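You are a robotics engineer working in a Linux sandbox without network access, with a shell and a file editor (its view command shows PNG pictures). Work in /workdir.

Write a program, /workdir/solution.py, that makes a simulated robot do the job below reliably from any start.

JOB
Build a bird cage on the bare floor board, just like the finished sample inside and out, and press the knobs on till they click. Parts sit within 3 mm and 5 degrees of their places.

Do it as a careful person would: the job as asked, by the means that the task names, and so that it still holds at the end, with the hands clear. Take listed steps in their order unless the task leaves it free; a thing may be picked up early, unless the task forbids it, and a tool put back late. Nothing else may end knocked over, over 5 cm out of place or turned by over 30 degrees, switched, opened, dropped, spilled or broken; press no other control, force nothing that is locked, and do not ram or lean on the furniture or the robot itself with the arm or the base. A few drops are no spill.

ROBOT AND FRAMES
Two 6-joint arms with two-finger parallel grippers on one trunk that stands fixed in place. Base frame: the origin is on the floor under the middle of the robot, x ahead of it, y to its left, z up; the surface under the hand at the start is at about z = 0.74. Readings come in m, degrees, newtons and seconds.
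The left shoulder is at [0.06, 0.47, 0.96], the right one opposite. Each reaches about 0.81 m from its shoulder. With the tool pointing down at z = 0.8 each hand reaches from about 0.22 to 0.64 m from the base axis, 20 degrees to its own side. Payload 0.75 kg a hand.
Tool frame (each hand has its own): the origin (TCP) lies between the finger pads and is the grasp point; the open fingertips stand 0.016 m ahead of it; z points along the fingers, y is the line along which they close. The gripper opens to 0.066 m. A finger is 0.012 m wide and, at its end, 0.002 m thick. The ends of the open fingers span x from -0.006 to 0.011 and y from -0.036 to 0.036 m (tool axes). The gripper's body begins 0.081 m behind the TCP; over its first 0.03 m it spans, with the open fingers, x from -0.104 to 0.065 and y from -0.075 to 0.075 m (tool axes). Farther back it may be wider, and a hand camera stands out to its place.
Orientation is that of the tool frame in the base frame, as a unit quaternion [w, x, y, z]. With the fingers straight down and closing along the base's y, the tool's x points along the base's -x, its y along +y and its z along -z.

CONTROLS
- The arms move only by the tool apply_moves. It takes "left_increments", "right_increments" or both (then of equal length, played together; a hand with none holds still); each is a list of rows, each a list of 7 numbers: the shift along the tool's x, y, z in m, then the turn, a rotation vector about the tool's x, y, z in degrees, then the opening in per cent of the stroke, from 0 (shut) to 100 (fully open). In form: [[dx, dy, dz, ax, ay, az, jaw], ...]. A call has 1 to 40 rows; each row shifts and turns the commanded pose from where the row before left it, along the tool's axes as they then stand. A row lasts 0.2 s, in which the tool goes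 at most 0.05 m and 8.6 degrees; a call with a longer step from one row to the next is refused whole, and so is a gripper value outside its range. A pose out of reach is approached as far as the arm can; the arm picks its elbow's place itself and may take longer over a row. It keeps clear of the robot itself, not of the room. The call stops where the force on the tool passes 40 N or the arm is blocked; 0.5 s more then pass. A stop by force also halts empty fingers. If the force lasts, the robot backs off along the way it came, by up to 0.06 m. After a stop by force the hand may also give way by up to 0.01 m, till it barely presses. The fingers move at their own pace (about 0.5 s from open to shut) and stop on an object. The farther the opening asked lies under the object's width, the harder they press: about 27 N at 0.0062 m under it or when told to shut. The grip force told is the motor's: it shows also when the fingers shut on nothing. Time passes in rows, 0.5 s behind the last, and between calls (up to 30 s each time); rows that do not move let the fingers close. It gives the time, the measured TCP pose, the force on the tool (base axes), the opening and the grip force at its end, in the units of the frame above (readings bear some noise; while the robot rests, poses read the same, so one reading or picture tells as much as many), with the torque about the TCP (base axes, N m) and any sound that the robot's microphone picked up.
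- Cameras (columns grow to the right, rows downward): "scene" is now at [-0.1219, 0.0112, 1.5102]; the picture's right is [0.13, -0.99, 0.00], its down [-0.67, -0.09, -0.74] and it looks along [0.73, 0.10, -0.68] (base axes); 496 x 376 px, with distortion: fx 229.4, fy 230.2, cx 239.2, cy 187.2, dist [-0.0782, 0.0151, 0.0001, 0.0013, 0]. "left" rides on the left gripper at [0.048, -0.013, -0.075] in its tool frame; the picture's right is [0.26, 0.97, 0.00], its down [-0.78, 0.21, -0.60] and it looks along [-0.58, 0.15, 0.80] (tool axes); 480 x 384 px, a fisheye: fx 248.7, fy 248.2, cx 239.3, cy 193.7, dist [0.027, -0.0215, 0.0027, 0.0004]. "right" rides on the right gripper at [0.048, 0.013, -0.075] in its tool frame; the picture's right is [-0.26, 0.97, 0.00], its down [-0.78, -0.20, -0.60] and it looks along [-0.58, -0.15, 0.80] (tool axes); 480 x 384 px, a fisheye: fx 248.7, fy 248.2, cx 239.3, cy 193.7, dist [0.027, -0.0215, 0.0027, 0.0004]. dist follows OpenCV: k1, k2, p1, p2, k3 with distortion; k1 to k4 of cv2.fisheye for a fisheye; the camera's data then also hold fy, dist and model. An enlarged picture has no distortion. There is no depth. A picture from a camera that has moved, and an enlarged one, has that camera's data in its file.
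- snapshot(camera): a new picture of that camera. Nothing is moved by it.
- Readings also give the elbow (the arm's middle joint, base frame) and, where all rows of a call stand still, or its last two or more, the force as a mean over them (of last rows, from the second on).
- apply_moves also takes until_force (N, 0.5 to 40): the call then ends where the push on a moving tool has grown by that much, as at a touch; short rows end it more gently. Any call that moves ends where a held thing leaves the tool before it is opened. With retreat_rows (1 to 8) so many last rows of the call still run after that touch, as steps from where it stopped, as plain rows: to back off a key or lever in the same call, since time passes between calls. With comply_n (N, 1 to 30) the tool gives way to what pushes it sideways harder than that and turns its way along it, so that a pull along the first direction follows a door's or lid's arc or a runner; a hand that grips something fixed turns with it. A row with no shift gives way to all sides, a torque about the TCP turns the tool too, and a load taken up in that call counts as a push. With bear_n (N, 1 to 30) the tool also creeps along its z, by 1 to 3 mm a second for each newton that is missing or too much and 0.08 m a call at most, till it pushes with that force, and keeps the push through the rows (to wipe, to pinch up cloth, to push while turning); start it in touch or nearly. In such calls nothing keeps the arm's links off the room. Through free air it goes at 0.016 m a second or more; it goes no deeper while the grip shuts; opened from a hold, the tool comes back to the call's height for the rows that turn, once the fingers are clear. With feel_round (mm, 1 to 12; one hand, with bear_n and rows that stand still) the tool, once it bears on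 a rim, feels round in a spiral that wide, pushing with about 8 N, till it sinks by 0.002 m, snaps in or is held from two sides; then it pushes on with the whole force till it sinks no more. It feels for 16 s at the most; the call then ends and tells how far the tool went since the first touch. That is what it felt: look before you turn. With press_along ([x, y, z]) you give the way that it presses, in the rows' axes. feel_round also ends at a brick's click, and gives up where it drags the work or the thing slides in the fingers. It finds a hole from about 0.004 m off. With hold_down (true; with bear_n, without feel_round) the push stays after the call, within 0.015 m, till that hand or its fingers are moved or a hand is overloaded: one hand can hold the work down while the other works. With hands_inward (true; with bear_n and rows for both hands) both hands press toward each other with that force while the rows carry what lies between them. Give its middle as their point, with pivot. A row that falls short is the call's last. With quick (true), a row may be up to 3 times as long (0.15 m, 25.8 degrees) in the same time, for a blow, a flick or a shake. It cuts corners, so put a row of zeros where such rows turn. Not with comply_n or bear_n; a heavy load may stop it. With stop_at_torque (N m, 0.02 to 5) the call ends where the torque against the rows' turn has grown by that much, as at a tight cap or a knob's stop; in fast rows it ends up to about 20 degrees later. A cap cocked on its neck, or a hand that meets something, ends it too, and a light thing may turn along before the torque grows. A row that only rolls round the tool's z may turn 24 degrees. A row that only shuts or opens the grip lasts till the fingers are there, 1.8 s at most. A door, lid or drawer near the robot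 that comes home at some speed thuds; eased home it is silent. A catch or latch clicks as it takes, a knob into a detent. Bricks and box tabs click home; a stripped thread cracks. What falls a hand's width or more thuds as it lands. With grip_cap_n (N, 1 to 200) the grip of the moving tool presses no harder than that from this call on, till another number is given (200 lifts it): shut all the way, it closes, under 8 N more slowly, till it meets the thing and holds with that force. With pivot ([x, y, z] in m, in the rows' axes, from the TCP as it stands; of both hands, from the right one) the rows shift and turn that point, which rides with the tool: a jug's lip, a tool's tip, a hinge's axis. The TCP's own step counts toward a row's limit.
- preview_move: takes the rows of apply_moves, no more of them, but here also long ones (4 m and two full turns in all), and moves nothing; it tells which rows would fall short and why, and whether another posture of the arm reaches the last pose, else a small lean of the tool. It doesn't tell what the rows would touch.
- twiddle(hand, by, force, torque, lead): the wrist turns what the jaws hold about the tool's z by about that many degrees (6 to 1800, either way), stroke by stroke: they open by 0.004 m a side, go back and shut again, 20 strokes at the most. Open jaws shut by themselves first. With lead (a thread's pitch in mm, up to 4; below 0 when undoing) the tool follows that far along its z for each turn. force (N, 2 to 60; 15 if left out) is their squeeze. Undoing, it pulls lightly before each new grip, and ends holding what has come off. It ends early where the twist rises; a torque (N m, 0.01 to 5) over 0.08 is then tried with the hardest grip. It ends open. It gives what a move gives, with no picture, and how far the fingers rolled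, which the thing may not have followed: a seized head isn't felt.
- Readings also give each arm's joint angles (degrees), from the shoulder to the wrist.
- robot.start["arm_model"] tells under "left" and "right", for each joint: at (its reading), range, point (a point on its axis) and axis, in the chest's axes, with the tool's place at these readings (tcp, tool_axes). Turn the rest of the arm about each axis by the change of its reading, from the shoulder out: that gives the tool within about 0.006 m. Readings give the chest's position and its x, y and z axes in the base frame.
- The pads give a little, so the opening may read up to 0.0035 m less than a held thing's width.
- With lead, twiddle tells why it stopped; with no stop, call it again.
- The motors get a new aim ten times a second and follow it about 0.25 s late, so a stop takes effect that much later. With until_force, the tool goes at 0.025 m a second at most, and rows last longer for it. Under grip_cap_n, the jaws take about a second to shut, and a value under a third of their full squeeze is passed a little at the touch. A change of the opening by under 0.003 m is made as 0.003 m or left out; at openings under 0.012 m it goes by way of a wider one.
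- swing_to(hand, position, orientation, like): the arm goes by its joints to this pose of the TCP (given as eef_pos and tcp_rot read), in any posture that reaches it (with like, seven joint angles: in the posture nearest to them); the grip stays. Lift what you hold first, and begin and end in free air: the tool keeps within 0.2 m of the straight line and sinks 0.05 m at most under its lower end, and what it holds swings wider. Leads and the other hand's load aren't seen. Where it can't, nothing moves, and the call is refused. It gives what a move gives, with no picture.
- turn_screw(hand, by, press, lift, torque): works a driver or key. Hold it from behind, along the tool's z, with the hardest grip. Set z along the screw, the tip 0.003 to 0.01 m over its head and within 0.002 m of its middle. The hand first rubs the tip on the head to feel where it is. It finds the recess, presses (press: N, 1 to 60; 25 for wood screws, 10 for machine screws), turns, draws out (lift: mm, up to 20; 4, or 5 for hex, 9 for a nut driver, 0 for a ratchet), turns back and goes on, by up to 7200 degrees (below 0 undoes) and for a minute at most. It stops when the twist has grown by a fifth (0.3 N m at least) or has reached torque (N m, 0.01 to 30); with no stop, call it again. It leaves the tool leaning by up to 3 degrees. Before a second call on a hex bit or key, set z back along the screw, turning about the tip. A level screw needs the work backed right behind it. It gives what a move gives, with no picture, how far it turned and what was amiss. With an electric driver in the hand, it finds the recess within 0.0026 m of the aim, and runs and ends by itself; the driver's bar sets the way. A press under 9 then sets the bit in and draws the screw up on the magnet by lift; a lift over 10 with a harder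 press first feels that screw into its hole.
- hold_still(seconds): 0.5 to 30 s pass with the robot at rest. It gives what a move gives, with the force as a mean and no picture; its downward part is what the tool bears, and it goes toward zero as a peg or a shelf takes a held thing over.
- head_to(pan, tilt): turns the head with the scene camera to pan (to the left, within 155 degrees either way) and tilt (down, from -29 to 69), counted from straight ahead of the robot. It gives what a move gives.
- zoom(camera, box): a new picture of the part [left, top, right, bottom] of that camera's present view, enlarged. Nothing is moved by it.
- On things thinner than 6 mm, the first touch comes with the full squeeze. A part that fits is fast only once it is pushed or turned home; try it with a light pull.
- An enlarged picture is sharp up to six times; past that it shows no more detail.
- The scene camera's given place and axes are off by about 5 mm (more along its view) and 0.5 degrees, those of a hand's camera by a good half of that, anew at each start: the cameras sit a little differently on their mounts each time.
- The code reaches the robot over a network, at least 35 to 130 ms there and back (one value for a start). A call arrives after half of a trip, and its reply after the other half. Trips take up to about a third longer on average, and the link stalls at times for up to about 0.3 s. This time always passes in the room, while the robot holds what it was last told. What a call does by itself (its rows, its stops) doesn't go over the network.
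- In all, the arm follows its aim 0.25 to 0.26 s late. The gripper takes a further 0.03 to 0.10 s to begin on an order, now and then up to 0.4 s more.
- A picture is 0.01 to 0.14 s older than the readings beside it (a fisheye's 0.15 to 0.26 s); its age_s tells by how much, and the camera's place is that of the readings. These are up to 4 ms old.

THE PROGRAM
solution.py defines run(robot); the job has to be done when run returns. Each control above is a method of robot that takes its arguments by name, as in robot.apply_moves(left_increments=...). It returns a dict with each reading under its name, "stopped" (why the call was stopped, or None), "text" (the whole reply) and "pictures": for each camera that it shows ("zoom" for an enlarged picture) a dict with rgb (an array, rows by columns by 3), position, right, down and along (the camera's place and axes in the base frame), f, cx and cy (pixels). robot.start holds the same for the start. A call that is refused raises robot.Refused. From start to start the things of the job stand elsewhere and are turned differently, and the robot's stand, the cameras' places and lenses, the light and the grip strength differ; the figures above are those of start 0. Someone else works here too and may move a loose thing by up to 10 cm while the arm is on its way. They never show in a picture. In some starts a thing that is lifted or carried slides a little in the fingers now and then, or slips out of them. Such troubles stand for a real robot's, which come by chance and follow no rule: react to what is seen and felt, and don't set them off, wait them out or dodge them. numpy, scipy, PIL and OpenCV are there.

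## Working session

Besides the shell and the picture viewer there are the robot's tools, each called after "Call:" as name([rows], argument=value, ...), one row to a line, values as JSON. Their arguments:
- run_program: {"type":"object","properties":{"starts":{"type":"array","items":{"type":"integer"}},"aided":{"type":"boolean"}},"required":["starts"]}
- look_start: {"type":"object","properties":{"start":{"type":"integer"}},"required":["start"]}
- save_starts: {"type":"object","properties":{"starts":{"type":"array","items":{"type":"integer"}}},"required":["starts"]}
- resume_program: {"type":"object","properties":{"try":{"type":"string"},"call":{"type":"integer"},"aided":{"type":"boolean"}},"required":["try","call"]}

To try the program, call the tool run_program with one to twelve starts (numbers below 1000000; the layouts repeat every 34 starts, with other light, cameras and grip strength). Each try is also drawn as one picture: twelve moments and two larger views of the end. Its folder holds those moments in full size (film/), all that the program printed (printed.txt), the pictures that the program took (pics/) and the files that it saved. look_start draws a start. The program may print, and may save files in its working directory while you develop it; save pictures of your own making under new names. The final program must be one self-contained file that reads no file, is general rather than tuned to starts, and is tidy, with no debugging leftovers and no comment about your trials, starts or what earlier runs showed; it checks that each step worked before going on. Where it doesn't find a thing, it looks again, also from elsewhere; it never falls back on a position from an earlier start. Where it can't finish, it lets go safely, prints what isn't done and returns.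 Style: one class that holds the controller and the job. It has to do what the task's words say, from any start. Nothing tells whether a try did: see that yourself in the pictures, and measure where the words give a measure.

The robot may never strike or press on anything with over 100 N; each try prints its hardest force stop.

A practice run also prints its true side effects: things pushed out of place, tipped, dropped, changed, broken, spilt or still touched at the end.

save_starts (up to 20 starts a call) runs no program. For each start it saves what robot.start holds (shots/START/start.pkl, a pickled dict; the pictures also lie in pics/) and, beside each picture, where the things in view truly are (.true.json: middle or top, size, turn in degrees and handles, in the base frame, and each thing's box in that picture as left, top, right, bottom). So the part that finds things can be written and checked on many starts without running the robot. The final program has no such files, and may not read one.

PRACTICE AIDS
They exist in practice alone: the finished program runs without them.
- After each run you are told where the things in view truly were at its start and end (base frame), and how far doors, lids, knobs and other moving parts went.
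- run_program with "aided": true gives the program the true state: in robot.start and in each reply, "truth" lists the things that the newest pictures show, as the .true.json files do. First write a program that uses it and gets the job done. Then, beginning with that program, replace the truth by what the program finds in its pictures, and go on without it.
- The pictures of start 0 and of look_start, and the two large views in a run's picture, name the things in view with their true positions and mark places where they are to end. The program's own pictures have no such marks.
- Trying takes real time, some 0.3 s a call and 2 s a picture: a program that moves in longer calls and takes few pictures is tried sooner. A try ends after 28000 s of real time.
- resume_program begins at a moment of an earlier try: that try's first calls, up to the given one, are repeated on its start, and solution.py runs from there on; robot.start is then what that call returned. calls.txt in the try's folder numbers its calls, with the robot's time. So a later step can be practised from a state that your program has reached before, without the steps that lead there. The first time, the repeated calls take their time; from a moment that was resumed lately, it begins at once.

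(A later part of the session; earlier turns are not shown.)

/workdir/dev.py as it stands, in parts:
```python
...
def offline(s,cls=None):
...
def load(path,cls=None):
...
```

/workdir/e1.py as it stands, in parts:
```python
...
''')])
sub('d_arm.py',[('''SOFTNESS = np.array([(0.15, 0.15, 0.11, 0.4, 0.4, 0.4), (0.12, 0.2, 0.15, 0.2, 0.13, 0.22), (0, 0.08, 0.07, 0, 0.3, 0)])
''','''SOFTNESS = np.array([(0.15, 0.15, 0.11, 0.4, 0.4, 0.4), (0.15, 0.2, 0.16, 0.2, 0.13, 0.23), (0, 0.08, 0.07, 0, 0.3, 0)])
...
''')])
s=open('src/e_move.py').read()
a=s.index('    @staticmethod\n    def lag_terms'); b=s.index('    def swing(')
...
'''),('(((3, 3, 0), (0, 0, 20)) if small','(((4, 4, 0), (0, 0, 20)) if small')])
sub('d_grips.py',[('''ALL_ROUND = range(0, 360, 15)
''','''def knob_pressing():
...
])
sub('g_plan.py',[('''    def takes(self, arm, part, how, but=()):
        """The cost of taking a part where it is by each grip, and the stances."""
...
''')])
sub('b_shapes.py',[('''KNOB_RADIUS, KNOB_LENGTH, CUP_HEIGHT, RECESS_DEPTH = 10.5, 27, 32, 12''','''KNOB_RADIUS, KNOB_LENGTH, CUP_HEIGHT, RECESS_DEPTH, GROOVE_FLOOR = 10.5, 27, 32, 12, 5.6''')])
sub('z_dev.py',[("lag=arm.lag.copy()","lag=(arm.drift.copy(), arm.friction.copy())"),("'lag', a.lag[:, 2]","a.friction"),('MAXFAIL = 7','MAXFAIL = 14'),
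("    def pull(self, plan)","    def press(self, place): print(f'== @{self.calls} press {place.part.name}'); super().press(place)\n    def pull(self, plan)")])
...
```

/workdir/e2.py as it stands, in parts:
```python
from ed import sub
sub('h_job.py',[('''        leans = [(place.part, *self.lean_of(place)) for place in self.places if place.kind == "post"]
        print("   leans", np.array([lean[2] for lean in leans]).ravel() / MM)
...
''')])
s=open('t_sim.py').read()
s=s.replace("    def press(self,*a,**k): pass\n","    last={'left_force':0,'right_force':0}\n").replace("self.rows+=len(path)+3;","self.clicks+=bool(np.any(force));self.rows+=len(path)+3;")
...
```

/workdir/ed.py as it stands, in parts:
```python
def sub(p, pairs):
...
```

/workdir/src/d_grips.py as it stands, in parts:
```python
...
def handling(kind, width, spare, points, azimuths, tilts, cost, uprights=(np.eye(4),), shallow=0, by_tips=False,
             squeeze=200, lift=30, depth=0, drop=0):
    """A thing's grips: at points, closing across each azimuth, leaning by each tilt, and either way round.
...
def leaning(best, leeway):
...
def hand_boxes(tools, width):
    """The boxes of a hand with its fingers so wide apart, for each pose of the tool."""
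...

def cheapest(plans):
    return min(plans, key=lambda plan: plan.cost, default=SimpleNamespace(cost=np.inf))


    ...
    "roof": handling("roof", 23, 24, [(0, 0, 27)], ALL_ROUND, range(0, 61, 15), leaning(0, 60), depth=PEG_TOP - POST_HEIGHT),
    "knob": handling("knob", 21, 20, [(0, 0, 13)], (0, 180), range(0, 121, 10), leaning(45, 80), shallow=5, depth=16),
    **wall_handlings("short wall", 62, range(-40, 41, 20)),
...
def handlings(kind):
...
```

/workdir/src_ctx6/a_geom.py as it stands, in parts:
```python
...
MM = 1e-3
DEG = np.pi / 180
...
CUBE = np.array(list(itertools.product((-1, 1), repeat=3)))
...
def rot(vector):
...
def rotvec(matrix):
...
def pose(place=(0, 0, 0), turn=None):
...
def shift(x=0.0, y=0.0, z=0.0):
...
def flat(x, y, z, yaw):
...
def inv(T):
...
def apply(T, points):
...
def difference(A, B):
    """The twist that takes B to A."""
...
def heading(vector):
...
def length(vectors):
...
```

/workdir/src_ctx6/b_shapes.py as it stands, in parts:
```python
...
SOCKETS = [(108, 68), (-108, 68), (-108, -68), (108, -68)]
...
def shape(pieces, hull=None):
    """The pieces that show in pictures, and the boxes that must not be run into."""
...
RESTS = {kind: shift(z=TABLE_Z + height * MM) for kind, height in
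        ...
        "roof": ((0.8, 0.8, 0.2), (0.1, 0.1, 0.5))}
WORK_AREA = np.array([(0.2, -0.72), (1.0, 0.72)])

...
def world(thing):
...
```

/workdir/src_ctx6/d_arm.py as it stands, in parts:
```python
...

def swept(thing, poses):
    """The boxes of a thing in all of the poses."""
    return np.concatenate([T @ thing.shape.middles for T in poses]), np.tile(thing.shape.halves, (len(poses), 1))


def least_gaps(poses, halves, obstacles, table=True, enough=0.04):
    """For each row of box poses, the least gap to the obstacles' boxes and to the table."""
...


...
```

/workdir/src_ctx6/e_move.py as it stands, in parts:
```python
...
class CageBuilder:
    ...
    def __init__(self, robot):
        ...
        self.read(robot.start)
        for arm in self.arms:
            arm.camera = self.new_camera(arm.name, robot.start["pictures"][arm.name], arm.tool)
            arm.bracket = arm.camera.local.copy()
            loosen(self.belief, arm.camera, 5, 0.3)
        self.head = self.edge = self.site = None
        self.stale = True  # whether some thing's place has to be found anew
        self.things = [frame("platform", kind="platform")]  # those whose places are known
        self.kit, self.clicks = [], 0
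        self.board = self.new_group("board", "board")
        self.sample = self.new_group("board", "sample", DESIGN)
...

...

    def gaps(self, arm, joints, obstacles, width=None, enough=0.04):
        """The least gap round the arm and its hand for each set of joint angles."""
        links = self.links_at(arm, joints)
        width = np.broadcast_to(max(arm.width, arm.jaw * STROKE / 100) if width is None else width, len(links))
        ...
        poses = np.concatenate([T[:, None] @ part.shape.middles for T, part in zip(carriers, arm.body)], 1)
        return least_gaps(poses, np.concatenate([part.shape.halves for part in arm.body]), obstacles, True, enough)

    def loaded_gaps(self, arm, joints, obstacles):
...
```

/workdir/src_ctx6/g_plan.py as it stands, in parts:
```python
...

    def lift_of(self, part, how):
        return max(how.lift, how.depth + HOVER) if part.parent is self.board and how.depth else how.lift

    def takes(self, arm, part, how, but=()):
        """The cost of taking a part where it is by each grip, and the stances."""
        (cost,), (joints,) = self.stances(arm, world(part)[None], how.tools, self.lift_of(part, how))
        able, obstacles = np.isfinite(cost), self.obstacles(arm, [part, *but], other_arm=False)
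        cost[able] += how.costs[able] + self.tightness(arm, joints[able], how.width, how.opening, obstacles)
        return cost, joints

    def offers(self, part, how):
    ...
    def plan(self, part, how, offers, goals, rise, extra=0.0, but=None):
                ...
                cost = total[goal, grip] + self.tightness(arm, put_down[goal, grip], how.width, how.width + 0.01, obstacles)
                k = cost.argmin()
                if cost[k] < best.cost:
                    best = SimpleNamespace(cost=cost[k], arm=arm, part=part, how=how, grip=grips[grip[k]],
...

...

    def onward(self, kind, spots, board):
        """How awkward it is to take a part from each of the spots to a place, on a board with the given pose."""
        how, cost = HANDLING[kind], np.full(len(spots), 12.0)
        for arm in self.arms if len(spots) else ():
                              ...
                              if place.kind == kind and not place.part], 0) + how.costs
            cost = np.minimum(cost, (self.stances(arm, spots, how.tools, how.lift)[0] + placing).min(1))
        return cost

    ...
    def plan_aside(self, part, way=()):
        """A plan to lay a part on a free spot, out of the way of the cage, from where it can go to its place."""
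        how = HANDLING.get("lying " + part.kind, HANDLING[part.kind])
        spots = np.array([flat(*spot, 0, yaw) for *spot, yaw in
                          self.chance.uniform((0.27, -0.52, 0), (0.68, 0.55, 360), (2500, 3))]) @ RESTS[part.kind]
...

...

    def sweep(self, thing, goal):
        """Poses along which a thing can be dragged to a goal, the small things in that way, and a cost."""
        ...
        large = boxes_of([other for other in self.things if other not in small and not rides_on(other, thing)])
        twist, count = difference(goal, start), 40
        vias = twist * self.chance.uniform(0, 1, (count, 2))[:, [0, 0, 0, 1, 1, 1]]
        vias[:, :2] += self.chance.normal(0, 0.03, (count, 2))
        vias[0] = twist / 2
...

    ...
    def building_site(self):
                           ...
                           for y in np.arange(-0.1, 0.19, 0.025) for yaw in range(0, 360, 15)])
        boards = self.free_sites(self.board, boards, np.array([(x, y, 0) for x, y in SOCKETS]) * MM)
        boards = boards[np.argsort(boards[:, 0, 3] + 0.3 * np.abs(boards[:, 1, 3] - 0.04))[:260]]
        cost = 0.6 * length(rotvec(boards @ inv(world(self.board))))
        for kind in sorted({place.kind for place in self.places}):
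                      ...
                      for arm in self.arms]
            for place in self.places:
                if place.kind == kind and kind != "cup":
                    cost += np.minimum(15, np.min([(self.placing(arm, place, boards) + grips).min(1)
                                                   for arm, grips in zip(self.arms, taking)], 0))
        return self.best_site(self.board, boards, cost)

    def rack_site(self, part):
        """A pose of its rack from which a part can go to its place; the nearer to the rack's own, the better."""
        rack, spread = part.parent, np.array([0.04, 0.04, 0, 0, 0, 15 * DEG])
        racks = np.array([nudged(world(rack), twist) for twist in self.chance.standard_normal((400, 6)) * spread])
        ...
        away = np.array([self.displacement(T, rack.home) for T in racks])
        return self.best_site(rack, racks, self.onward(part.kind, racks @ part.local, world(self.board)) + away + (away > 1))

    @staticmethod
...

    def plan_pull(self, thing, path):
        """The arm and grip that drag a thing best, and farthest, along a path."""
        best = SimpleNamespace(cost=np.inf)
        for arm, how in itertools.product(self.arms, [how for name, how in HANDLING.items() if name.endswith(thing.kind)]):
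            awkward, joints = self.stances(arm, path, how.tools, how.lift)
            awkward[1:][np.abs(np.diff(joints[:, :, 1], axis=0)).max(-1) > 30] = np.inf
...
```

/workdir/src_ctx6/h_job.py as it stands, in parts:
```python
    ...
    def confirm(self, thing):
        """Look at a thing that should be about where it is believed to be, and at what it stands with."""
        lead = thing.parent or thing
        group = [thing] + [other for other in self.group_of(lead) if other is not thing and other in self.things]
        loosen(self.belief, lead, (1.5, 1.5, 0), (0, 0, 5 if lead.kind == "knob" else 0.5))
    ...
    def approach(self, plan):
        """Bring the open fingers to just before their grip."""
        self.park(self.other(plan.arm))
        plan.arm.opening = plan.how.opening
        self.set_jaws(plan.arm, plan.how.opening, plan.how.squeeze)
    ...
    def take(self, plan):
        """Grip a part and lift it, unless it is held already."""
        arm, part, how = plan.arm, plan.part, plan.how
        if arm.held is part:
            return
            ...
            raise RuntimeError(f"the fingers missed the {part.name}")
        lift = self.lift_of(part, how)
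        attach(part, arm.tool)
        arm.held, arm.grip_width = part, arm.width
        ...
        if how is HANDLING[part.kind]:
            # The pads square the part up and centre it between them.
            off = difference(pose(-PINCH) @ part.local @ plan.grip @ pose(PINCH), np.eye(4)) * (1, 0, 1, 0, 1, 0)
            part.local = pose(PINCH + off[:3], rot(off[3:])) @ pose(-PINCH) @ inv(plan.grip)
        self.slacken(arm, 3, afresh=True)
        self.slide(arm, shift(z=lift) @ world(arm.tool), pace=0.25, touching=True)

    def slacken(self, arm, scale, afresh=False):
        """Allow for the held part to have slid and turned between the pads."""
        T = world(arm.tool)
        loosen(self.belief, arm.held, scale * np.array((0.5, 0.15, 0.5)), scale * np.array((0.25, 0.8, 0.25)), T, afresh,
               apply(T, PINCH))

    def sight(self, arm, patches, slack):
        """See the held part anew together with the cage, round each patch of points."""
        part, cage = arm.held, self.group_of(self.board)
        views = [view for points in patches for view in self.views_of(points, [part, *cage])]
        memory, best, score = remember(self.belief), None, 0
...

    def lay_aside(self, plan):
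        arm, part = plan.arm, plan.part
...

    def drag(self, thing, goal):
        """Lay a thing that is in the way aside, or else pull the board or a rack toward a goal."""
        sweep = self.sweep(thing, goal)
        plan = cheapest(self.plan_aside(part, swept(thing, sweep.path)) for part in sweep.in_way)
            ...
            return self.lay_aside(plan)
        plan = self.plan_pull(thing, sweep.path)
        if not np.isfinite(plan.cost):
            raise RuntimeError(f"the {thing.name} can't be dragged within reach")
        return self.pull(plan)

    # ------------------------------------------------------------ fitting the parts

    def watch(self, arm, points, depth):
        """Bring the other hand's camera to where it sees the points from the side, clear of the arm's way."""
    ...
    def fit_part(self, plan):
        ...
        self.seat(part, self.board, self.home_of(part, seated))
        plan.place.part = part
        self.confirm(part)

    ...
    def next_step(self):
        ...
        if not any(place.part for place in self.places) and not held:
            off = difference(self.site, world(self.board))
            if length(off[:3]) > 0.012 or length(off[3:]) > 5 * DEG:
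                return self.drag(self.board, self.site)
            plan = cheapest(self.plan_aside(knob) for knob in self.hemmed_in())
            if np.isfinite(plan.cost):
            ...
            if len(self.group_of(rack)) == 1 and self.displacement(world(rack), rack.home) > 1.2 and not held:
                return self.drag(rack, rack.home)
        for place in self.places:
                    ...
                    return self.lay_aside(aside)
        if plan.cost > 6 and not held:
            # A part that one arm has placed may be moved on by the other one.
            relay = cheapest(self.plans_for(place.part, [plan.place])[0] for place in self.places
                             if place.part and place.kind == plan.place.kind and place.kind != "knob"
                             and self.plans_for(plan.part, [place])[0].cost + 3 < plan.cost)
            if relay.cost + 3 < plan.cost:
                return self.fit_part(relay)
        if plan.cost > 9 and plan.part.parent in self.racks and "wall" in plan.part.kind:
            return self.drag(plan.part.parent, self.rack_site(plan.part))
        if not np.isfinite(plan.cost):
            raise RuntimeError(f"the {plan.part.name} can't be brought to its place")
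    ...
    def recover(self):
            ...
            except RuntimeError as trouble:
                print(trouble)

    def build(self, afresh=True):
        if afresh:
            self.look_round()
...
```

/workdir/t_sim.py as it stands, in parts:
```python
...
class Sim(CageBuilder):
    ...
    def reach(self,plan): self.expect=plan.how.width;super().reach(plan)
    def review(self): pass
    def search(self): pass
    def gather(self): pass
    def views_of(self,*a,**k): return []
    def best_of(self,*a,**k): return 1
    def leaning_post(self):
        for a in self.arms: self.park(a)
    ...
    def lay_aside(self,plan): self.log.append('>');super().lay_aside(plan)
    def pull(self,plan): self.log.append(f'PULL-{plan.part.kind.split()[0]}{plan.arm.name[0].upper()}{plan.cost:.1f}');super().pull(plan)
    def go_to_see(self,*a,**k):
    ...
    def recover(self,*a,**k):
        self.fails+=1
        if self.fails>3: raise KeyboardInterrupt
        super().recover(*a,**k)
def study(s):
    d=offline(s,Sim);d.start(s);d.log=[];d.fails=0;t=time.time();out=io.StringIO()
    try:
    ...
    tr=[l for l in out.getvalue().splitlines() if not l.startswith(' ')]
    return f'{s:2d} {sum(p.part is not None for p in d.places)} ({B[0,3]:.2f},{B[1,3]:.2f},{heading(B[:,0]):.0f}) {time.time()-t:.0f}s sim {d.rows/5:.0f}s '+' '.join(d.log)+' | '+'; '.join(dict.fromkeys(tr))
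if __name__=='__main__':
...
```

```bash
cd /workdir && cat > e8.py <<'E'
from ed import sub
sub('e_move.py',[('''    def gaps(self, arm, joints, obstacles, width=None, enough=0.04):
        """The least gap round the arm and its hand for each set of joint angles."""
        links''','''    def arm_boxes(self, arm, joints, width=None):
        """The boxes of the arm and its hand for each set of joint angles."""
        links'''),
('''        return least_gaps(poses, np.concatenate([part.shape.halves for part in arm.body]), obstacles, True, enough)
''','''        return poses, np.concatenate([part.shape.halves for part in arm.body])

    def gaps(self, arm, joints, obstacles, width=None, enough=0.04):
        return least_gaps(*self.arm_boxes(arm, joints, width), obstacles, True, enough)
'''),
('self.kit, self.clicks = [], 0','self.kit, self.clicks = [], 0\n        self.setbacks = 0  # steps that have failed since a part was last put in its place')])
sub('d_arm.py',[('''def least_gaps(''','''def heaped(poses, halves):
    """Rows of box poses as one set of boxes."""
    return poses.reshape(-1, 4, 4), np.tile(halves, (len(poses), 1))


def least_gaps('''),
('''def swept(thing, poses):
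    """The boxes of a thing in all of the poses."""
    return np.concatenate([T @ thing.shape.middles for T in poses]), np.tile(thing.shape.halves, (len(poses), 1))


''',''),
('''def least_gaps(''','''def swept(thing, poses):
    return heaped(np.asarray(poses)[:, None] @ thing.shape.middles, thing.shape.halves)


def least_gaps(''')])
sub('g_plan.py',[('''        cost[able] += how.costs[able] + self.tightness(arm, joints[able], how.width, how.opening, obstacles)
        return cost, joints
''','''        cost[able] += how.costs[able] + self.tightness(arm, joints[able], how.width, how.opening, obstacles)
        return cost + self.chance.uniform(0, min(self.setbacks, 3), len(cost)), joints  # after failures, try other grips
'''),
('''    def onward(self, kind, spots, board):
        """How awkward it is to take a part from each of the spots to a place, on a board with the given pose."""
''','''    def puts(self, arm, part, places):
        """The cost of putting a part in the easiest of the places by each grip."""
        how = HANDLING[part.kind]
        goals = np.concatenate([self.goals(place, world(self.board))[::max(1, 90 // place.symmetry)] for place in places])
        cost, joints = self.stances(arm, shift(z=how.drop) @ goals, how.tools, how.depth + HOVER - how.drop)
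        able, obstacles = np.isfinite(cost), self.obstacles(arm, [part], other_arm=False)
        cost[able] += self.tightness(arm, joints[able], how.width, how.width + 0.01, obstacles)
        return cost.min(0) + how.costs

    def plan_handover(self, part, places):
        """A plan for one hand to hold a part out to the other, which takes it to a place or else hands it back."""
        usual, best = HANDLING[part.kind], SimpleNamespace(cost=np.inf)
        middle = apply(inv(world(part)), centre(part))
        poses = np.array([pose(self.chance.uniform((0.3, -0.15, 0.88), (0.5, 0.15, 1.15)), turn) @ pose(-middle)
                          for turn in Rotation.from_quat(self.chance.standard_normal((700, 4))).as_matrix()])
        obstacles = boxes_of([thing for thing in self.things if thing is not part])
        poses = poses[self.room(part, poses, obstacles) > 0.05]
        puts = {arm.name: self.puts(arm, part, places) for arm in self.arms}
        hands = [hand_boxes(usual.tools @ shift(z=z), usual.opening) for z in (0, -BACK_OFF / 2)]
        for how in handlings(part.kind):
            for giver, grips, taking, take in self.offers(part, how):
                taker, first = self.other(giver), np.argsort(taking)[:16]
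                gaps = np.array([np.min([least_gaps(*hand, heaped(*hand_boxes(grips[[i]], how.opening)), False)
                                         for hand in hands], 0) for i in first])
                pairs = (taking[first, None] + np.minimum(puts[taker.name], puts[giver.name].min() + usual.costs + 5)
                         + np.where(gaps > 0.004, (np.maximum(0.025 - gaps, 0) / 0.012) ** 2, np.inf))
                for i, j in zip(*np.unravel_index(np.argsort(pairs, axis=None)[:40], pairs.shape)):
                    if pairs[i, j] >= best.cost:
                        break
                    both = (grips[first[i]], usual.tools[j])
                    (giving, give), (getting, get) = [self.stances(arm, poses, grip[None], 0)
                                                      for arm, grip in zip((giver, taker), both)]
                    levers = sum(length(poses[:, :2, :3] @ (grip[:3, 3] - middle)) for grip in both)
                    total = (pairs[i, j] + giving[:, 0] + getting[:, 0] + 6 * levers
                             + 0.4 * length(np.nan_to_num(give[:, 0, 1] - take[first[i]]) * JOINT_SWEEP))
                    for k in np.argsort(total)[:6]:
                        if total[k] < best.cost and self.may_meet(giver, give[k, 0], get[k, 0], usual.opening, obstacles):
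                            onward = SimpleNamespace(cost=0, arm=taker, part=part, how=usual, grip=both[1], start=poses[k],
                                                     take=get[k, 0, 0])
                            best = SimpleNamespace(cost=total[k], arm=giver, part=part, how=how, grip=both[0], onward=onward,
                                                   start=world(part).copy(), take=take[first[i]], hover=give[k, 0, 1])
        return best

    def may_meet(self, giver, give, get, opening, obstacles):
        """Whether two arms in these stances are clear of the things and, but for their fingers, of each other."""
        (ours, halves), (theirs, _) = [self.arm_boxes(arm, joints[:2], opening)
                                       for arm, joints in ((giver, give), (self.other(giver), get))]
        fingers = sum(len(finger.shape.halves) for finger in giver.fingers)
        return all(least_gaps(one, halves, obstacles).min() > 0.03
                   and least_gaps(one[:, :-fingers], halves[:-fingers], heaped(two, halves)).min() > 0.02
                   for one, two in ((ours, theirs), (theirs, ours)))

    def onward(self, kind, spots, board, handover=np.inf):
        """How awkward it is to take a part from each of the spots to a place, on a board with the given pose."""
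'''),
('''            cost = np.minimum(cost, (self.stances(arm, spots, how.tools, how.lift)[0] + placing).min(1))
''','''            cost = np.minimum(cost, (self.stances(arm, spots, how.tools, how.lift)[0] + np.minimum(placing, handover)).min(1))
'''),
('''        how = HANDLING.get("lying " + part.kind, HANDLING[part.kind])
''','''        how = HANDLING["lying knob" if part.kind == "knob" else part.kind]
'''),
('''        """A pose of its rack from which a part can go to its place; the nearer to the rack's own, the better."""
''','''        """A pose of its rack from which a part can go to its place more easily; None if there is none."""
'''),
('''        return self.best_site(rack, racks, self.onward(part.kind, racks @ part.local, world(self.board)) + away + (away > 1))
''','''        now, *cost = self.onward(part.kind, np.array([world(part), *racks @ part.local]), world(self.board), 4)
        return self.best_site(rack, racks, cost + away + (away > 1)) if min(cost + away) + 1.5 < now else None

    def pinch_site(self):
        """A pose to which the board can be hooked, without turning, to be pinched more easily; None if there is none."""
        how, steps = HANDLING["board"], np.arange(-0.2, 0.21, 0.02)
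        boards = self.free_sites(self.board, np.array([shift(x, y) for x in steps for y in steps]) @ world(self.board), FEET)
        now, *cost = np.min([(self.stances(arm, np.array([world(self.board), *boards]), how.tools, how.lift)[0]
                              + how.costs).min(1) for arm in self.arms], 0)
        away = length(boards[:, :2, 3] - self.site[:2, 3])
        return self.best_site(self.board, boards, cost + 10 * away) if min(cost) + 2 < now else None
'''),
('np.array([(x, y, 0) for x, y in SOCKETS]) * MM)','FEET)'),
('''    def plan_pull(self, thing, path):''','''    def plan_pull(self, thing, how, path):'''),
('''        for arm, how in itertools.product(self.arms, [how for name, how in HANDLING.items() if name.endswith(thing.kind)]):
''','''        for arm in self.arms:
''')])
sub('b_shapes.py',[('WORK_AREA = np','FEET = np.array([(x, y, 0) for x, y in SOCKETS]) * MM  # what of the board has to stay over the table\nWORK_AREA = np')])
sub('h_job.py',[('''        lead = thing.parent or thing
''','''        for arm in self.arms:
            if arm.held is thing:
                return self.sight(arm, [samples(thing)], 1)
        lead = thing.parent or thing
'''),
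('''        self.park(self.other(plan.arm))
        plan.arm.opening''','''        if not self.other(plan.arm).held:
            self.park(self.other(plan.arm))
        plan.arm.opening'''),
('''        """Grip a part and lift it, unless it is held already."""
        arm, part, how = plan.arm, plan.part, plan.how
''','''        """Grip a part and lift it, or take it over from the other hand, unless it is held already."""
        arm, giver, part, how = plan.arm, self.other(plan.arm), plan.part, plan.how
'''),
('''        for place in self.places:
            place.part = None if place.part is part else place.part
        if how is HANDLING[part.kind]:
            # The pads square the part up and centre it between them.
            off = difference(pose(-PINCH) @ part.local @ plan.grip @ pose(PINCH), np.eye(4)) * (1, 0, 1, 0, 1, 0)
            part.local = pose(PINCH + off[:3], rot(off[3:])) @ pose(-PINCH) @ inv(plan.grip)
        self.slacken(arm, 3, afresh=True)
        self.slide(arm, shift(z=lift) @ world(arm.tool), pace=0.25, touching=True)
''','''        # The pads square the part up and centre it between them.
        off = difference(pose(-PINCH) @ part.local @ plan.grip @ pose(PINCH), np.eye(4)) * (1, 0, 1, 0, 1, 0)
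        part.local = pose(PINCH + off[:3], rot(off[3:])) @ pose(-PINCH) @ inv(plan.grip)
        self.slacken(arm, 3, afresh=True)
        if giver.held is part:
            giver.held = None
            self.let_go(giver, giver.opening)
        else:
            self.slide(arm, shift(z=how.lift) @ world(arm.tool), pace=0.25, touching=True)

    def hand_over(self, plan):
        self.take(plan)
        self.travel(plan.arm, plan.hover)
        self.take(plan.onward)
        self.park(plan.arm)
'''),
('''        lift = self.lift_of(part, how)
''',''),
('''    def drag(self, thing, goal):''','''    def drag(self, thing, how, goal):'''),
('self.plan_pull(thing, sweep.path)','self.plan_pull(thing, how, sweep.path)'),
('''                return self.drag(self.board, self.site)
''','''                nearer = self.pinch_site()
                if nearer is not None:
                    return self.drag(self.board, HANDLING["hooked board"], nearer)
                return self.drag(self.board, HANDLING["board"], self.site)
'''),
('self.drag(rack, rack.home)','self.drag(rack, HANDLING[rack.kind], rack.home)'),
('''        if plan.cost > 6 and not held:
            # A part that one arm has placed may be moved on by the other one.
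            relay = cheapest(self.plans_for(place.part, [plan.place])[0] for place in self.places
                             if place.part and place.kind == plan.place.kind and place.kind != "knob"
                             and self.plans_for(plan.part, [place])[0].cost + 3 < plan.cost)
            if relay.cost + 3 < plan.cost:
                return self.fit_part(relay)
        if plan.cost > 9 and plan.part.parent in self.racks and "wall" in plan.part.kind:
            return self.drag(plan.part.parent, self.rack_site(plan.part))
''','''        if plan.cost > 6:
            passing = self.plan_handover(plan.part, [place for place in places if place.kind == plan.part.kind])
            rack = plan.part.parent
            if min(plan.cost, passing.cost) > 8 and rack and rack.kind in HANDLING:
                nearer = self.rack_site(plan.part)
                if nearer is not None:
                    return self.drag(rack, HANDLING[rack.kind], nearer)
            if passing.cost + 3 < plan.cost:
                return self.hand_over(passing)
''')])
sub('g_plan.py',[('''    def lift_of(self, part, how):
        return max(how.lift, how.depth + HOVER) if part.parent is self.board and how.depth else how.lift

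''',''),('how.tools, self.lift_of(part, how))','how.tools, how.lift)')])
sub('z_dev.py',[('''    def lay_aside(''','''    def hand_over(self, plan):
        plan.goal = plan.onward.start; self.say('pass', plan); super().hand_over(plan)
    def lay_aside(''')])
s=open('t_sim.py').read()
s=s.replace("    def pull(self,plan): self.log.append(f'PULL-{plan.part.kind.split()[0]}","    def hand_over(self,plan): self.log.append('~');super().hand_over(plan)\n    def pull(self,plan): self.log.append(f'{\"P\" if plan.how.opening>plan.how.width else \"H\"}{plan.part.kind[0]}")
s=s.replace("' '.join(d.log)+","' '.join(d.log).replace('knob','k').replace('post','p').replace('short','s').replace('noview','nv')[:330]+").replace(" sim {d.rows/5:.0f}s","")
open('t_sim.py','w').write(s)
E
python3 e8.py && export OMP_NUM_THREADS=1 && timeout 570 python3 t_sim.py 2 9 10 12 20 25 26 32 6 28 4 29
```

```text
 2 14 (0.44,-0.08,-90) 34s > cupR0.7 > k3L3.6 PbR2.3 cupR1.2 p2R0.6 p4R0.3 p3R0.1 nv perch1R0.1 p5R0.1 s2L0.7 door3L1.2 ~ s1L2.7 s1R0.0 s1R0.0 ~ long4L3.0 long4R0.0 long4R0.2 roofR1.3 k3L2.6 k1L2.8 > k4L4.1 k4L2.5 | the knob 2 can't be brought to its place
 9 15 (0.44,0.02,15) 35s HbL2.4 > k3L2.2 PbL1.7 cupR3.7 p2L2.4 perch1R0.1 p4R0.2 p5R0.2 p3R0.4 s2L0.2 s1L1.0 ~ door3L2.4 door3R0.0 door3R0.2 ~ long4L3.7 long4R0.0 long4R0.4 roofR0.3 k4L2.4 k3L2.5 k1L2.5 > k2L3.0 k2L2.6 | 
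10 0 (0.44,0.08,-27) 21s HbL3.5 > k3R2.4 PbR9.4 PbR13.7 | the board can't be dragged within reach
12 15 (0.40,-0.03,-105) 35s HbL5.5 > k4R3.3 PbL13.0 HbR2.2 PbR2.0 cupR1.3 p2R0.4 p4R0.2 perch1R0.7 p5R0.1 p3R0.2 s2L0.2 door3L0.5 s1L2.2 ~ long4L2.4 long4R0.0 long4R0.3 roofR0.3 k4R2.5 k1L2.9 k2L3.7 > k3L2.5 k3L2.4 | 
20 15 (0.42,-0.05,-180) 36s > k4R2.5 HbR1.8 > cupL0.9 > k2L3.4 PbR12.9 PbR0.4 cupL2.0 p2R0.2 p3R0.1 p4R0.8 p5R0.1 perch1R1.1 s2L0.4 door3L0.8 s1L2.2 ~ long4L2.3 long4R0.0 long4R0.2 roofR0.1 k2L2.5 k4R2.5 k1L2.8 k3L2.9 | 
25 14 (0.44,0.13,-94) 27s > cupL1.3 > k1L4.2 HbL8.9 > k3L4.3 cupL1.2 perch1L3.0 p2L1.4 p5R0.5 p4R0.2 ~ p3R2.5 p3L0.0 p3L0.3 s1L0.0 door3L0.1 s2L0.8 long4L0.9 roofR2.9 k4R2.4 k3L2.5 k1L4.1 | the knob 2 can't be brought to its place
26 15 (0.40,0.05,-105) 33s > cupR1.2 > k4L2.2 > k3L2.6 PbR3.5 cupR1.8 perch1L3.6 p3R0.2 p2R0.7 p4R1.7 p5R0.1 s2L0.1 door3L0.2 s1L0.9 ~ long4L2.7 long4R0.0 long4R0.1 roofR0.4 k4L2.4 k3L2.5 > k1L3.7 k1L2.5 > k2L7.9 k2L2.6 | 
32 15 (0.38,-0.02,-90) 33s > cupR1.0 > k1L2.8 PbR0.2 cupR1.3 p2R0.4 p4R0.3 p5R0.0 nv perch1R0.2 p3R0.2 s1L0.2 door3L0.4 long4L1.1 ~ s2L2.7 s2R0.0 s2R0.0 roofR0.1 k1L2.5 k2L3.5 > k3L3.7 k3L2.5 > k4L5.5 k4L3.7 | 
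 6 15 (0.44,0.02,-45) 37s HbL6.2 > cupR1.4 > k3L2.8 PbR1.5 > k1R2.6 cupR2.4 p2R0.9 p3R0.3 p5R0.2 perch1R0.4 p4R0.1 s1L0.2 door3L0.4 long4L0.6 ~ s2L2.8 s2R0.0 s2R0.1 roofR0.3 k3L2.3 k1R2.4 k2R4.3 > k4L3.2 k4L2.6 | 
28 15 (0.50,0.00,-30) 34s > k3R3.3 HbL6.2 PbR2.8 cupR3.7 p5R0.3 p4R1.3 p2R0.3 perch1R0.3 p3R0.1 s1L0.7 door3L1.2 long4L2.7 ~ s2L3.0 s2R0.0 s2R0.2 roofR1.2 k3R2.6 k4L2.9 k1L2.9 k2L3.6 | 
 4 15 (0.42,0.07,0) 33s HbL6.4 PbL3.7 > k3L1.7 cupR3.2 p2L0.4 p3R0.5 p4R0.6 perch1R0.4 p5R0.1 s2L0.1 s1L1.0 door3L1.2 ~ long4L6.9 long4R0.0 ~ long4R3.4 long4L0.0 long4L0.3 roofR1.0 k1L2.4 k3L2.5 k2L2.8 > k4L4.0 k4L2.6 | 
29 0 (0.57,0.04,90) 16s > cupR1.7 > k3R3.1 | the board can't be dragged within reach
```

```bash
cd /workdir && cat >> dev.py <<'E'
def topview(d,extra=(),size=420,text=''):
    im=np.full((size*7//13,size,3),255,np.uint8);k=size/1.3
    P=lambda X:np.c_[(0.65-X[:,1])*k,(0.9-X[:,0])*k].astype(np.int32)
    for t,T,c in [(t,world(t),(0,0,200) if t.kind=='knob' else (0,0,0)) for t in d.things]+[(t,T,(0,160,0)) for t,T in extra]:
        for M,h in zip(t.shape.middles,t.shape.halves): cv2.polylines(im,[cv2.convexHull(P(apply(T@M,CUBE*h)))],True,c,1)
        if t.kind=='board': cv2.circle(im,tuple(map(int,P(apply(T,[(0.052,0,0)]))[0])),6,c,1)
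    cv2.polylines(im,[P(np.array([(d.edge(y),y,0) for y in(-.65,.65)]))],False,(200,0,0),1)
    cv2.putText(im,text,(3,12),0,.45,(0,0,0))
    return im
E
cat > t_a.py <<'E'
from dev import *
ims=[]
for s in (10,29,2,25):
    d=load(f'v/sim{s}.pkl'); d.setbacks=0
    ims.append(topview(d,[(d.board,d.site)],600,str(s)))
    if s in(10,29):
        how=HANDLING['board']
        print(s,[ (np.sort(d.stances(a,world(d.board)[None],how.tools,how.lift)[0][0]+how.costs)[:2], np.sort(d.takes(a,d.board,how)[0])[:2]) for a in d.arms], d.sweep(d.board,d.site).cost)
    else:
        k=[k for k in d.loose_and_small()][0]; print(centre(k),heading(world(k)[:,2]))
        for n in('knob','lying knob'): print(n,[ (np.sort(d.stances(a,world(k)[None],HANDLING[n].tools,.03)[0][0])[:2], np.sort(d.takes(a,k,HANDLING[n])[0])[:2]) for a in d.arms])
cv2.imwrite('m.png',np.vstack([np.hstack(ims[:2]),np.hstack(ims[2:])]))
E
python3 t_a.py
```

```text
10 [(array([inf, inf]), array([inf, inf])), (array([2.06, 2.19]), array([2.41,  inf]))] 0.027871734957206264
29 [(array([0.46, 0.59]), array([inf, inf])), (array([inf, inf]), array([inf, inf]))] 0.29768608810083386
[0.41 0.08 0.75] -93.0
knob [(array([0.02, 0.04]), array([2.13, 2.64])), (array([0.55, 0.61]), array([inf, inf]))]
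lying knob [(array([0., 0.]), array([1.83, 2.04])), (array([0.39, 0.5 ]), array([inf, inf]))]
[0.48 0.13 0.75] 159.0
knob [(array([0.01, 0.02]), array([inf, inf])), (array([inf, inf]), array([inf, inf]))]
lying knob [(array([0., 0.]), array([inf, inf])), (array([inf, inf]), array([inf, inf]))]
```

View /workdir/m.png

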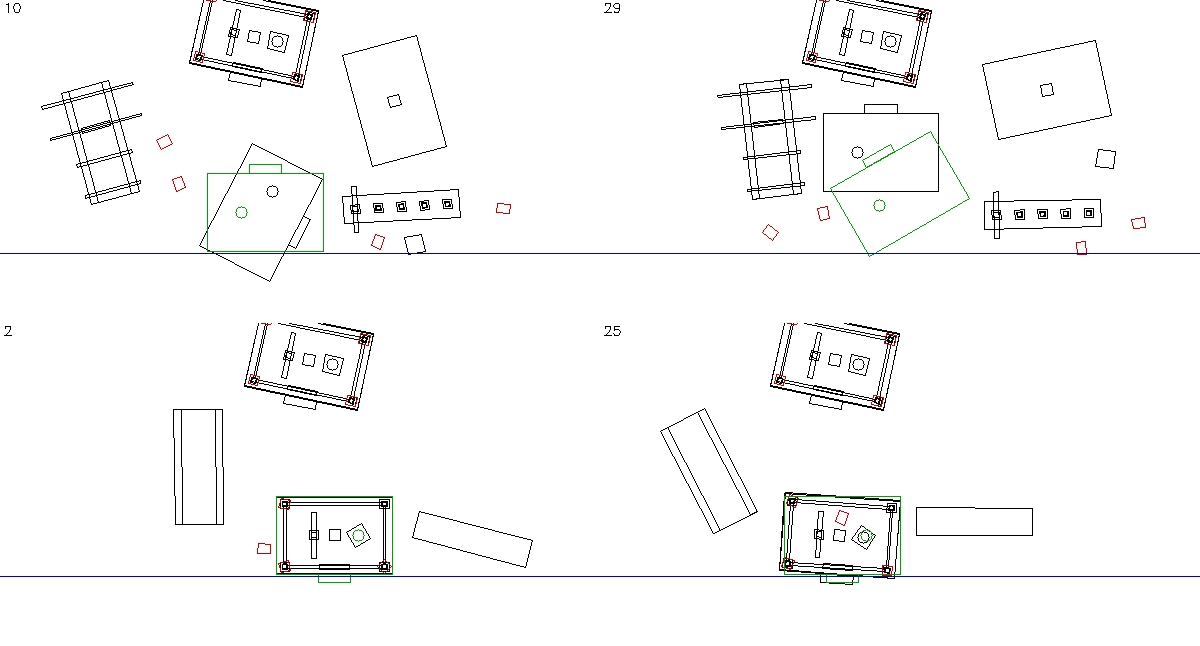

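```bash
cd /workdir && cat > e8.py <<'E'
from ed import sub
sub('d_grips.py',[('''"knob": handling("knob", 21, 20, [(0, 0, 13)], (0, 180), range(0, 121, 10), leaning(45, 80), shallow=5, depth=16),''',
'''"knob": handling("knob", 21, 20, [(0, 0, 13)], range(0, 360, 90), range(0, 121, 10), leaning(45, 80), shallow=5,
                     depth=16),'''),
('''def cheapest(''','''def hand_gaps(grip, how, others, other_how):
    """The least gap between a hand at a grip and one at each of the other grips, as they open and back off in turn."""
    def states(tools, way):
        return [hand_boxes(tools @ shift(z=z), width) for z, width in
                ((0, way.width), (0, way.opening), (-BACK_OFF / 3, way.opening))]

    ours, theirs = [heaped(*boxes) for boxes in states(grip[None], how)], states(others, other_how)
    return np.min([least_gaps(*theirs[j], ours[i], False, 0.02) for i, j in ((0, 0), (0, 1), (0, 2), (1, 0), (2, 0))], 0)


def cheapest(''')])
sub('g_plan.py',[('''        hands = [hand_boxes(usual.tools @ shift(z=z), usual.opening) for z in (0, -BACK_OFF / 2)]
''',''),
('''                gaps = np.array([np.min([least_gaps(*hand, heaped(*hand_boxes(grips[[i]], how.opening)), False)
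                                         for hand in hands], 0) for i in first])
''','''                gaps = np.array([hand_gaps(grip, how, usual.tools, usual) for grip in grips[first]])
'''),
('np.where(gaps > 0.004, (np.maximum(0.025 - gaps, 0) / 0.012) ** 2, np.inf))','np.where(gaps > 0.001, ((0.02 - gaps) / 0.012) ** 2, np.inf))'),
('''        now, *cost = np.min([(self.stances(arm, np.array([world(self.board), *boards]), how.tools, how.lift)[0]
                              + how.costs).min(1) for arm in self.arms], 0)
        away = length(boards[:, :2, 3] - self.site[:2, 3])
        return self.best_site(self.board, boards, cost + 10 * away) if min(cost) + 2 < now else None
''','''        away, cost = length(boards[:, :2, 3] - self.site[:2, 3]), []
        for T in [world(self.board), *boards[np.argsort(away)[:80]]]:
            with self.supposing([(self.board, T)]):
                cost.append(min(self.takes(arm, self.board, how, self.loose_and_small())[0].min() for arm in self.arms))
        if min(cost) + 2 < cost[0]:
            return self.best_site(self.board, boards[np.argsort(away)[:80]], cost[1:] + 10 * np.sort(away)[:80])
        return None
'''),
('cost = 0.6 * length(rotvec(boards @ inv(world(self.board))))','cost = 0.6 * 3 ** self.setbacks * length(rotvec(boards @ inv(world(self.board))))')])
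sub('h_job.py',[('''        if not np.isfinite(plan.cost):
            raise RuntimeError(f"the {thing.name} can't be dragged within reach")
        return self.pull(plan)
''','''        if not np.isfinite(plan.cost):
            raise RuntimeError(f"the {thing.name} can't be dragged within reach")
        self.pull(plan)
        for part in sweep.in_way:
            self.forget(part)
        return None
'''),
('''            off = difference(self.site, world(self.board))
''','''            if self.setbacks > 1:
                self.site = self.building_site()
            off = difference(self.site, world(self.board))
'''),
('''                print(trouble)
                self.recover()
''','''                print(trouble)
                self.setbacks += 1
                self.recover()
'''),
('''        plan.place.part = part
''','''        plan.place.part, self.setbacks = part, 0
''')])
s=open('t_sim.py').read()
s=s.replace("    def review(self): pass\n","""    def review(self): pass
    def forget(self,k):
        B=boxes_of([t for t in self.things if t is not k and t.kind in('board','wall rack')]);T=world(k)
        c=np.array([shift(x,y)@T for x in np.arange(-.2,.2,.004) for y in np.arange(-.2,.2,.004)])
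        c=c[(self.room(k,c,B)>0)&(c[:,0,3]>self.edge(0)+.01)];put(k,c[length(c[:,:3,3]-T[:3,3]).argmin()]);self.log.append('shoved')
""").replace("self.fails>3","self.fails>7")
open('t_sim.py','w').write(s)
E
python3 e8.py && export OMP_NUM_THREADS=1 && timeout 570 python3 t_sim.py 2 10 25 29 12 20 6 28 4 9 13 33
```

```text
 2 15 (0.44,-0.08,-90) 41s > cupR0.7 > k3L3.8 PbR0.8 cupR1.2 p2R0.6 p4R0.3 p3R0.1 nv perch1R0.1 p5R0.1 s2L0.7 door3L1.2 ~ s1L2.3 s1R0.0 s1R0.0 ~ long4L2.9 long4R0.0 long4R0.2 roofR1.3 k3L2.7 k1L2.8 > k4L4.1 k4L2.5 ~ k2L5.5 k2R0.0 k2R0.3 | 
10 0 (0.48,0.22,-24) 287s HbL3.5 > k3R2.4 PbR9.4 PbR13.7 PbR16.0 > k4L2.7 > k1L4.8 HbL0.6 | the board can't be dragged within reach
25 15 (0.44,0.13,-94) 39s > cupL1.3 > k1L4.6 HbL8.9 shoved > k2L5.0 > k3L4.0 cupL1.2 perch1L3.0 p2L1.4 p5R0.5 p4R0.2 ~ p3R1.8 p3L0.0 p3L0.0 s1L0.0 door3L0.1 s2L0.8 long4L0.9 roofR2.9 k4R2.5 k3L2.5 k2L2.7 k1L3.5 | 
29 15 (0.48,-0.00,120) 41s > cupR1.5 HbL1.8 > k3R3.1 PbL0.8 > k1L2.8 cupR2.7 p2R0.4 perch1R0.2 p4R0.3 p5R1.2 p3R0.2 s2L0.8 door3L0.8 ~ s1L2.8 s1R0.0 s1R0.2 ~ long4L3.6 long4R0.0 long4R0.5 roofR0.7 k1L2.4 k3R2.4 k4R2.6 k2L2.6 | 
12 15 (0.40,-0.03,-105) 42s HbL5.5 > k4R3.4 PbL11.0 PbR3.0 cupR1.3 p2R0.4 p4R0.2 perch1R0.7 p5R0.1 p3R0.2 s2L0.2 door3L0.5 s1L2.2 ~ long4L2.4 long4R0.0 long4R0.2 roofR0.3 k4R2.5 k1L2.9 k2L3.7 > k3L2.6 k3L2.5 | 
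20 15 (0.42,-0.05,180) 46s > k4R2.6 HbR1.8 > cupL0.9 > k2L3.5 PbR5.3 cupL2.0 p2R0.2 p3R0.1 p4R0.8 p5R0.1 perch1R1.1 s2L0.4 door3L0.8 s1L2.2 ~ long4L2.0 long4R0.0 long4R0.1 roofR0.1 k2L2.5 k1L2.8 k3L2.9 k4R2.9 | 
 6 15 (0.44,0.02,-45) 50s HbL6.2 > cupR1.5 > k3L2.1 PbR1.5 > k1R2.5 cupR2.4 p2R0.9 p3R0.3 p5R0.2 perch1R0.4 p4R0.1 s1L0.2 door3L0.4 long4L0.6 ~ s2L2.8 s2R0.0 s2R0.0 roofR0.3 k1R2.4 k3L3.0 k2R4.3 > k4L3.1 k4L2.7 | 
28 15 (0.50,0.00,-30) 44s > k3R3.6 HbL6.2 PbR2.8 cupR3.7 p5R0.3 p4R1.3 p2R0.3 perch1R0.3 p3R0.1 s1L0.7 door3L1.2 long4L2.7 ~ s2L2.7 s2R0.0 s2R0.2 roofR1.2 k3R2.7 k4L2.9 k1L2.9 k2L3.6 | 
 4 15 (0.42,0.07,0) 42s HbL6.4 PbL3.7 > k3L1.8 cupR3.2 p2L0.4 p3R0.5 p4R0.6 perch1R0.4 p5R0.1 s2L0.1 s1L1.0 door3L1.2 ~ long4L7.1 long4R0.0 ~ long4R3.1 long4L0.0 long4L0.3 roofR1.0 k1L2.4 k3L2.5 k2L2.8 ~ k4L7.0 k4R0.0 k4R1.1 | 
 9 15 (0.44,0.02,15) 41s HbL2.4 > k3L3.2 PbL1.6 cupR3.7 p2L2.4 perch1R0.1 p4R0.2 p5R0.2 p3R0.4 s2L0.2 s1L1.0 ~ door3L2.4 door3R0.0 door3R0.2 ~ long4L3.4 long4R0.0 long4R0.4 roofR0.3 k4L2.5 k3L2.5 k1L2.5 > k2L2.9 k2L2.6 | 
13 15 (0.38,0.08,-90) 40s > k3L2.6 > k2R2.6 PbR1.3 cupR2.1 p3R0.2 perch1L3.6 p2L3.0 p4R0.5 p5R0.1 door3L0.1 s2L0.1 long4L0.4 s1L1.1 roofR0.4 k4R2.4 k2R2.5 k3L2.5 > k1L8.0 k1L3.9 | 
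33 15 (0.36,0.05,75) 42s > k4L2.5 PbR7.8 PbR12.5 HbL0.6 PbL10.0 PbL0.1 > k3L2.8 cupR2.7 p2R0.4 p3R0.1 perch1R0.1 p4R0.9 p5R0.2 long4L0.2 s2L0.1 door3L0.8 s1L0.9 roofR0.5 k4L2.5 k3L2.4 k2L2.9 k1L3.7 | 
```

```bash
cd /workdir && cat > t_a.py <<'E'
from t_sim import *
for s in (10,):
    d=offline(s,Sim);d.start(s)
    print(world(d.board)[:2,3],heading(world(d.board)[:,0]))
    boards = np.array([flat(x, y, 0, yaw) @ RESTS["board"] for x in np.arange(0.36, 0.52, 0.02) for y in np.arange(-0.1, 0.19, 0.025) for yaw in range(0, 360, 15)])
    boards=d.free_sites(d.board,boards,FEET)
    C=[];names=[]
    for kind in sorted({p.kind for p in d.places}):
        how, parts = HANDLING[kind], [p for p in d.parts if p.kind == kind]
        taking = [np.min([how.costs + 4] + [d.takes(arm, part, how, d.parts)[0] for part in parts], 0) for arm in d.arms]
        for place in d.places:
            if place.kind==kind and kind!='cup':
                C.append(np.minimum(15, np.min([(d.placing(arm, place, boards) + g).min(1) for arm,g in zip(d.arms,taking)],0)));names.append(kind[:2])
    C=np.array(C).T; yaws=np.rint([heading(b[:,0]) for b in boards]);print(names)
    for y in sorted(set(yaws)):
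        k=np.flatnonzero(yaws==y);k=k[C[k].sum(1).argmin()]
        print(int(y),boards[k,:2,3],C[k].sum().round(1),C[k].round(0).astype(int))
    how=HANDLING['board']
    for x in(.40,.44,.48):
      print(x,[ (yaw,round(min((d.stances(a,np.array([flat(x,y,0,yaw)@RESTS['board'] for y in np.arange(-.05,.16,.05)]),how.tools,.03)[0]+how.costs).min() for a in d.arms),1).item()) for yaw in range(-90,91,15)])
E
python3 t_a.py
```

```text
[0.56 0.07] -89.0
['do', 'kn', 'kn', 'kn', 'kn', 'lo', 'pe', 'po', 'po', 'po', 'po', 'ro', 'sh', 'sh']
-165 [0.48 0.05] 23.3 [0 2 2 2 2 5 4 0 1 3 0 1 1 0]
-150 [0.5  0.07] 25.8 [1 2 2 2 2 5 4 0 3 3 0 2 1 0]
-135 [0.5 0.1] 26.7 [1 2 2 2 2 5 4 0 3 3 0 3 0 0]
-120 [0.48 0.07] 24.8 [1 2 2 2 2 5 4 0 3 3 0 1 0 1]
-105 [0.46 0.07] 24.1 [0 2 2 2 2 5 4 0 3 2 0 1 0 1]
-90 [0.44 0.07] 22.9 [0 2 2 2 2 5 4 0 3 1 0 1 0 2]
-75 [0.46 0.07] 27.2 [0 2 2 2 2 4 4 0 3 1 0 2 0 4]
-60 [0.5  0.07] 27.9 [0 2 2 2 2 4 3 2 3 1 0 4 0 5]
-45 [0.5  0.07] 27.7 [0 2 2 2 2 4 1 3 3 0 0 4 0 5]
-30 [0.5  0.05] 27.2 [1 2 2 2 2 4 1 4 2 0 0 3 0 5]
-15 [0.48 0.05] 24.3 [1 2 2 2 2 4 0 3 0 0 0 2 0 6]
0 [0.48 0.05] 22.3 [2 2 2 2 2 4 0 3 0 0 1 1 0 3]
15 [0.48 0.05] 24.1 [5 2 2 2 2 4 1 3 0 0 1 1 0 1]
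30 [0.5  0.07] 27.4 [5 2 2 2 2 4 2 3 0 0 3 2 0 1]
45 [0.5 0.1] 29.1 [5 2 2 2 2 5 3 3 0 0 3 3 0 0]
60 [0.48 0.07] 27.9 [5 2 2 2 2 4 3 3 0 0 3 1 1 0]
75 [0.46 0.1 ] 23.5 [2 2 2 2 2 4 2 3 0 0 3 1 1 0]
90 [0.44 0.07] 19.9 [1 2 2 2 2 4 1 1 0 0 3 1 2 0]
105 [0.46 0.07] 24.0 [1 2 2 2 2 4 1 1 0 0 3 2 4 0]
120 [0.48 0.1 ] 26.2 [0 2 2 2 2 4 1 1 0 1 3 4 5 0]
135 [0.52 0.02] 27.5 [1 2 2 2 2 4 1 0 0 2 2 3 5 2]
150 [0.5  0.02] 23.8 [1 2 2 2 2 5 1 0 0 2 1 2 5 0]
165 [0.48 0.02] 24.7 [0 2 2 2 2 5 1 0 0 4 0 1 6 0]
180 [0.48 0.02] 23.4 [0 2 2 2 2 5 2 0 1 3 0 1 3 0]
0.4 [(-90, 0.0), (-75, 0.0), (-60, 0.0), (-45, 0.0), (-30, 0.1), (-15, 0.2), (0, 0.1), (15, 0.0), (30, 0.0), (45, 0.0), (60, 0.0), (75, 0.0), (90, 0.0)]
0.44 [(-90, 0.0), (-75, 0.0), (-60, 0.1), (-45, 0.1), (-30, 0.3), (-15, 0.7), (0, 0.3), (15, 0.1), (30, 0.0), (45, 0.0), (60, 0.0), (75, 0.0), (90, 0.0)]
0.48 [(-90, 0.0), (-75, 0.1), (-60, 0.1), (-45, 0.3), (-30, 0.7), (-15, 1.6), (0, 1.3), (15, 0.4), (30, 0.1), (45, 0.1), (60, 0.0), (75, 0.0), (90, 0.0)]
```

```bash
cd /workdir && cat > e8.py <<'E'
from ed import sub
sub('e_move.py',[('''        self.setbacks = 0  #''','''        self.pulls = 0
        self.setbacks = 0  #''')])
sub('g_plan.py',[('0.6 * 3 ** self.setbacks * length','(0.8 + self.pulls ** 2 / 6) * length'),
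('''    def sweep(self, thing, goal):''','''    def sweep(self, thing, goal, how=None):'''),
('''        twist, count = difference(goal, start), 40
''','''        twist, count = difference(goal, start), 60
'''),
('self.chance.normal(0, 0.03, (count, 2))','self.chance.normal(0, 0.045, (count, 2))'),
('''        k = cost.argmin()
        return SimpleNamespace(path=''','''        cost += 100 * np.maximum(0.06 - self.on_table(poses, np.zeros((1, 3))).reshape(count, -1).min(1), 0)
        if how:
            awkward = np.min([(self.stances(arm, poses, how.tools, how.lift)[0] + how.costs).min(1) for arm in self.arms], 0)
            cost += 0.5 * np.minimum(awkward, 8).reshape(count, -1).max(1)
        k = cost.argmin()
        return SimpleNamespace(path=''')])
sub('h_job.py',[('sweep = self.sweep(thing, goal)','sweep = self.sweep(thing, goal, how)'),
('''        plan = self.plan_pull(thing, how, sweep.path)
''','''        plan = self.plan_pull(thing, how, sweep.path)
        self.pulls += 1
'''),
('''            if self.setbacks > 1:
                self.site = self.building_site()
            off = difference(self.site, world(self.board))
            if length(off[:3]) > 0.012 or length(off[3:]) > 5 * DEG:
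                nearer = self.pinch_site()
                if nearer is not None:
                    return self.drag(self.board, HANDLING["hooked board"], nearer)
                return self.drag(self.board, HANDLING["board"], self.site)
''','''            if self.displacement(world(self.board), self.site) > 0.3 + 0.06 * self.pulls:
                return self.move_board()
'''),
('''    # ------------------------------------------------------------ fitting the parts
''','''    def move_board(self):
        """Bring the board nearer to its site; if that takes many pulls, settle for a site with less turning."""
        if self.pulls in (5, 8, 11):
            self.site = self.building_site()
        nearer = pose(self.site[:3, 3], world(self.board)) if self.setbacks % 3 == 2 else self.pinch_site()
        if nearer is None:
            self.drag(self.board, HANDLING["board"], self.site)
        else:
            self.drag(self.board, HANDLING["hooked board"], nearer)

    # ------------------------------------------------------------ fitting the parts
''')])
s=open('t_sim.py').read()
s=s.replace("d.log=[];","d.log=[];d.chance=np.random.default_rng(int(__import__('os').environ.get('SEED',0)));")
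open('t_sim.py','w').write(s)
E
python3 e8.py && export OMP_NUM_THREADS=1 && (timeout 1500 python3 t_sim.py > sim_out.txt 2>&1 &) ; sleep 5; python3 - <<'E'
import cv2
a=cv2.imread('/workdir/runs/022_start50/v098.jpg');print(a.shape);cv2.imwrite('/workdir/m.png',a[:,720:1440])
E
```

```text
(720, 1464, 3)
```

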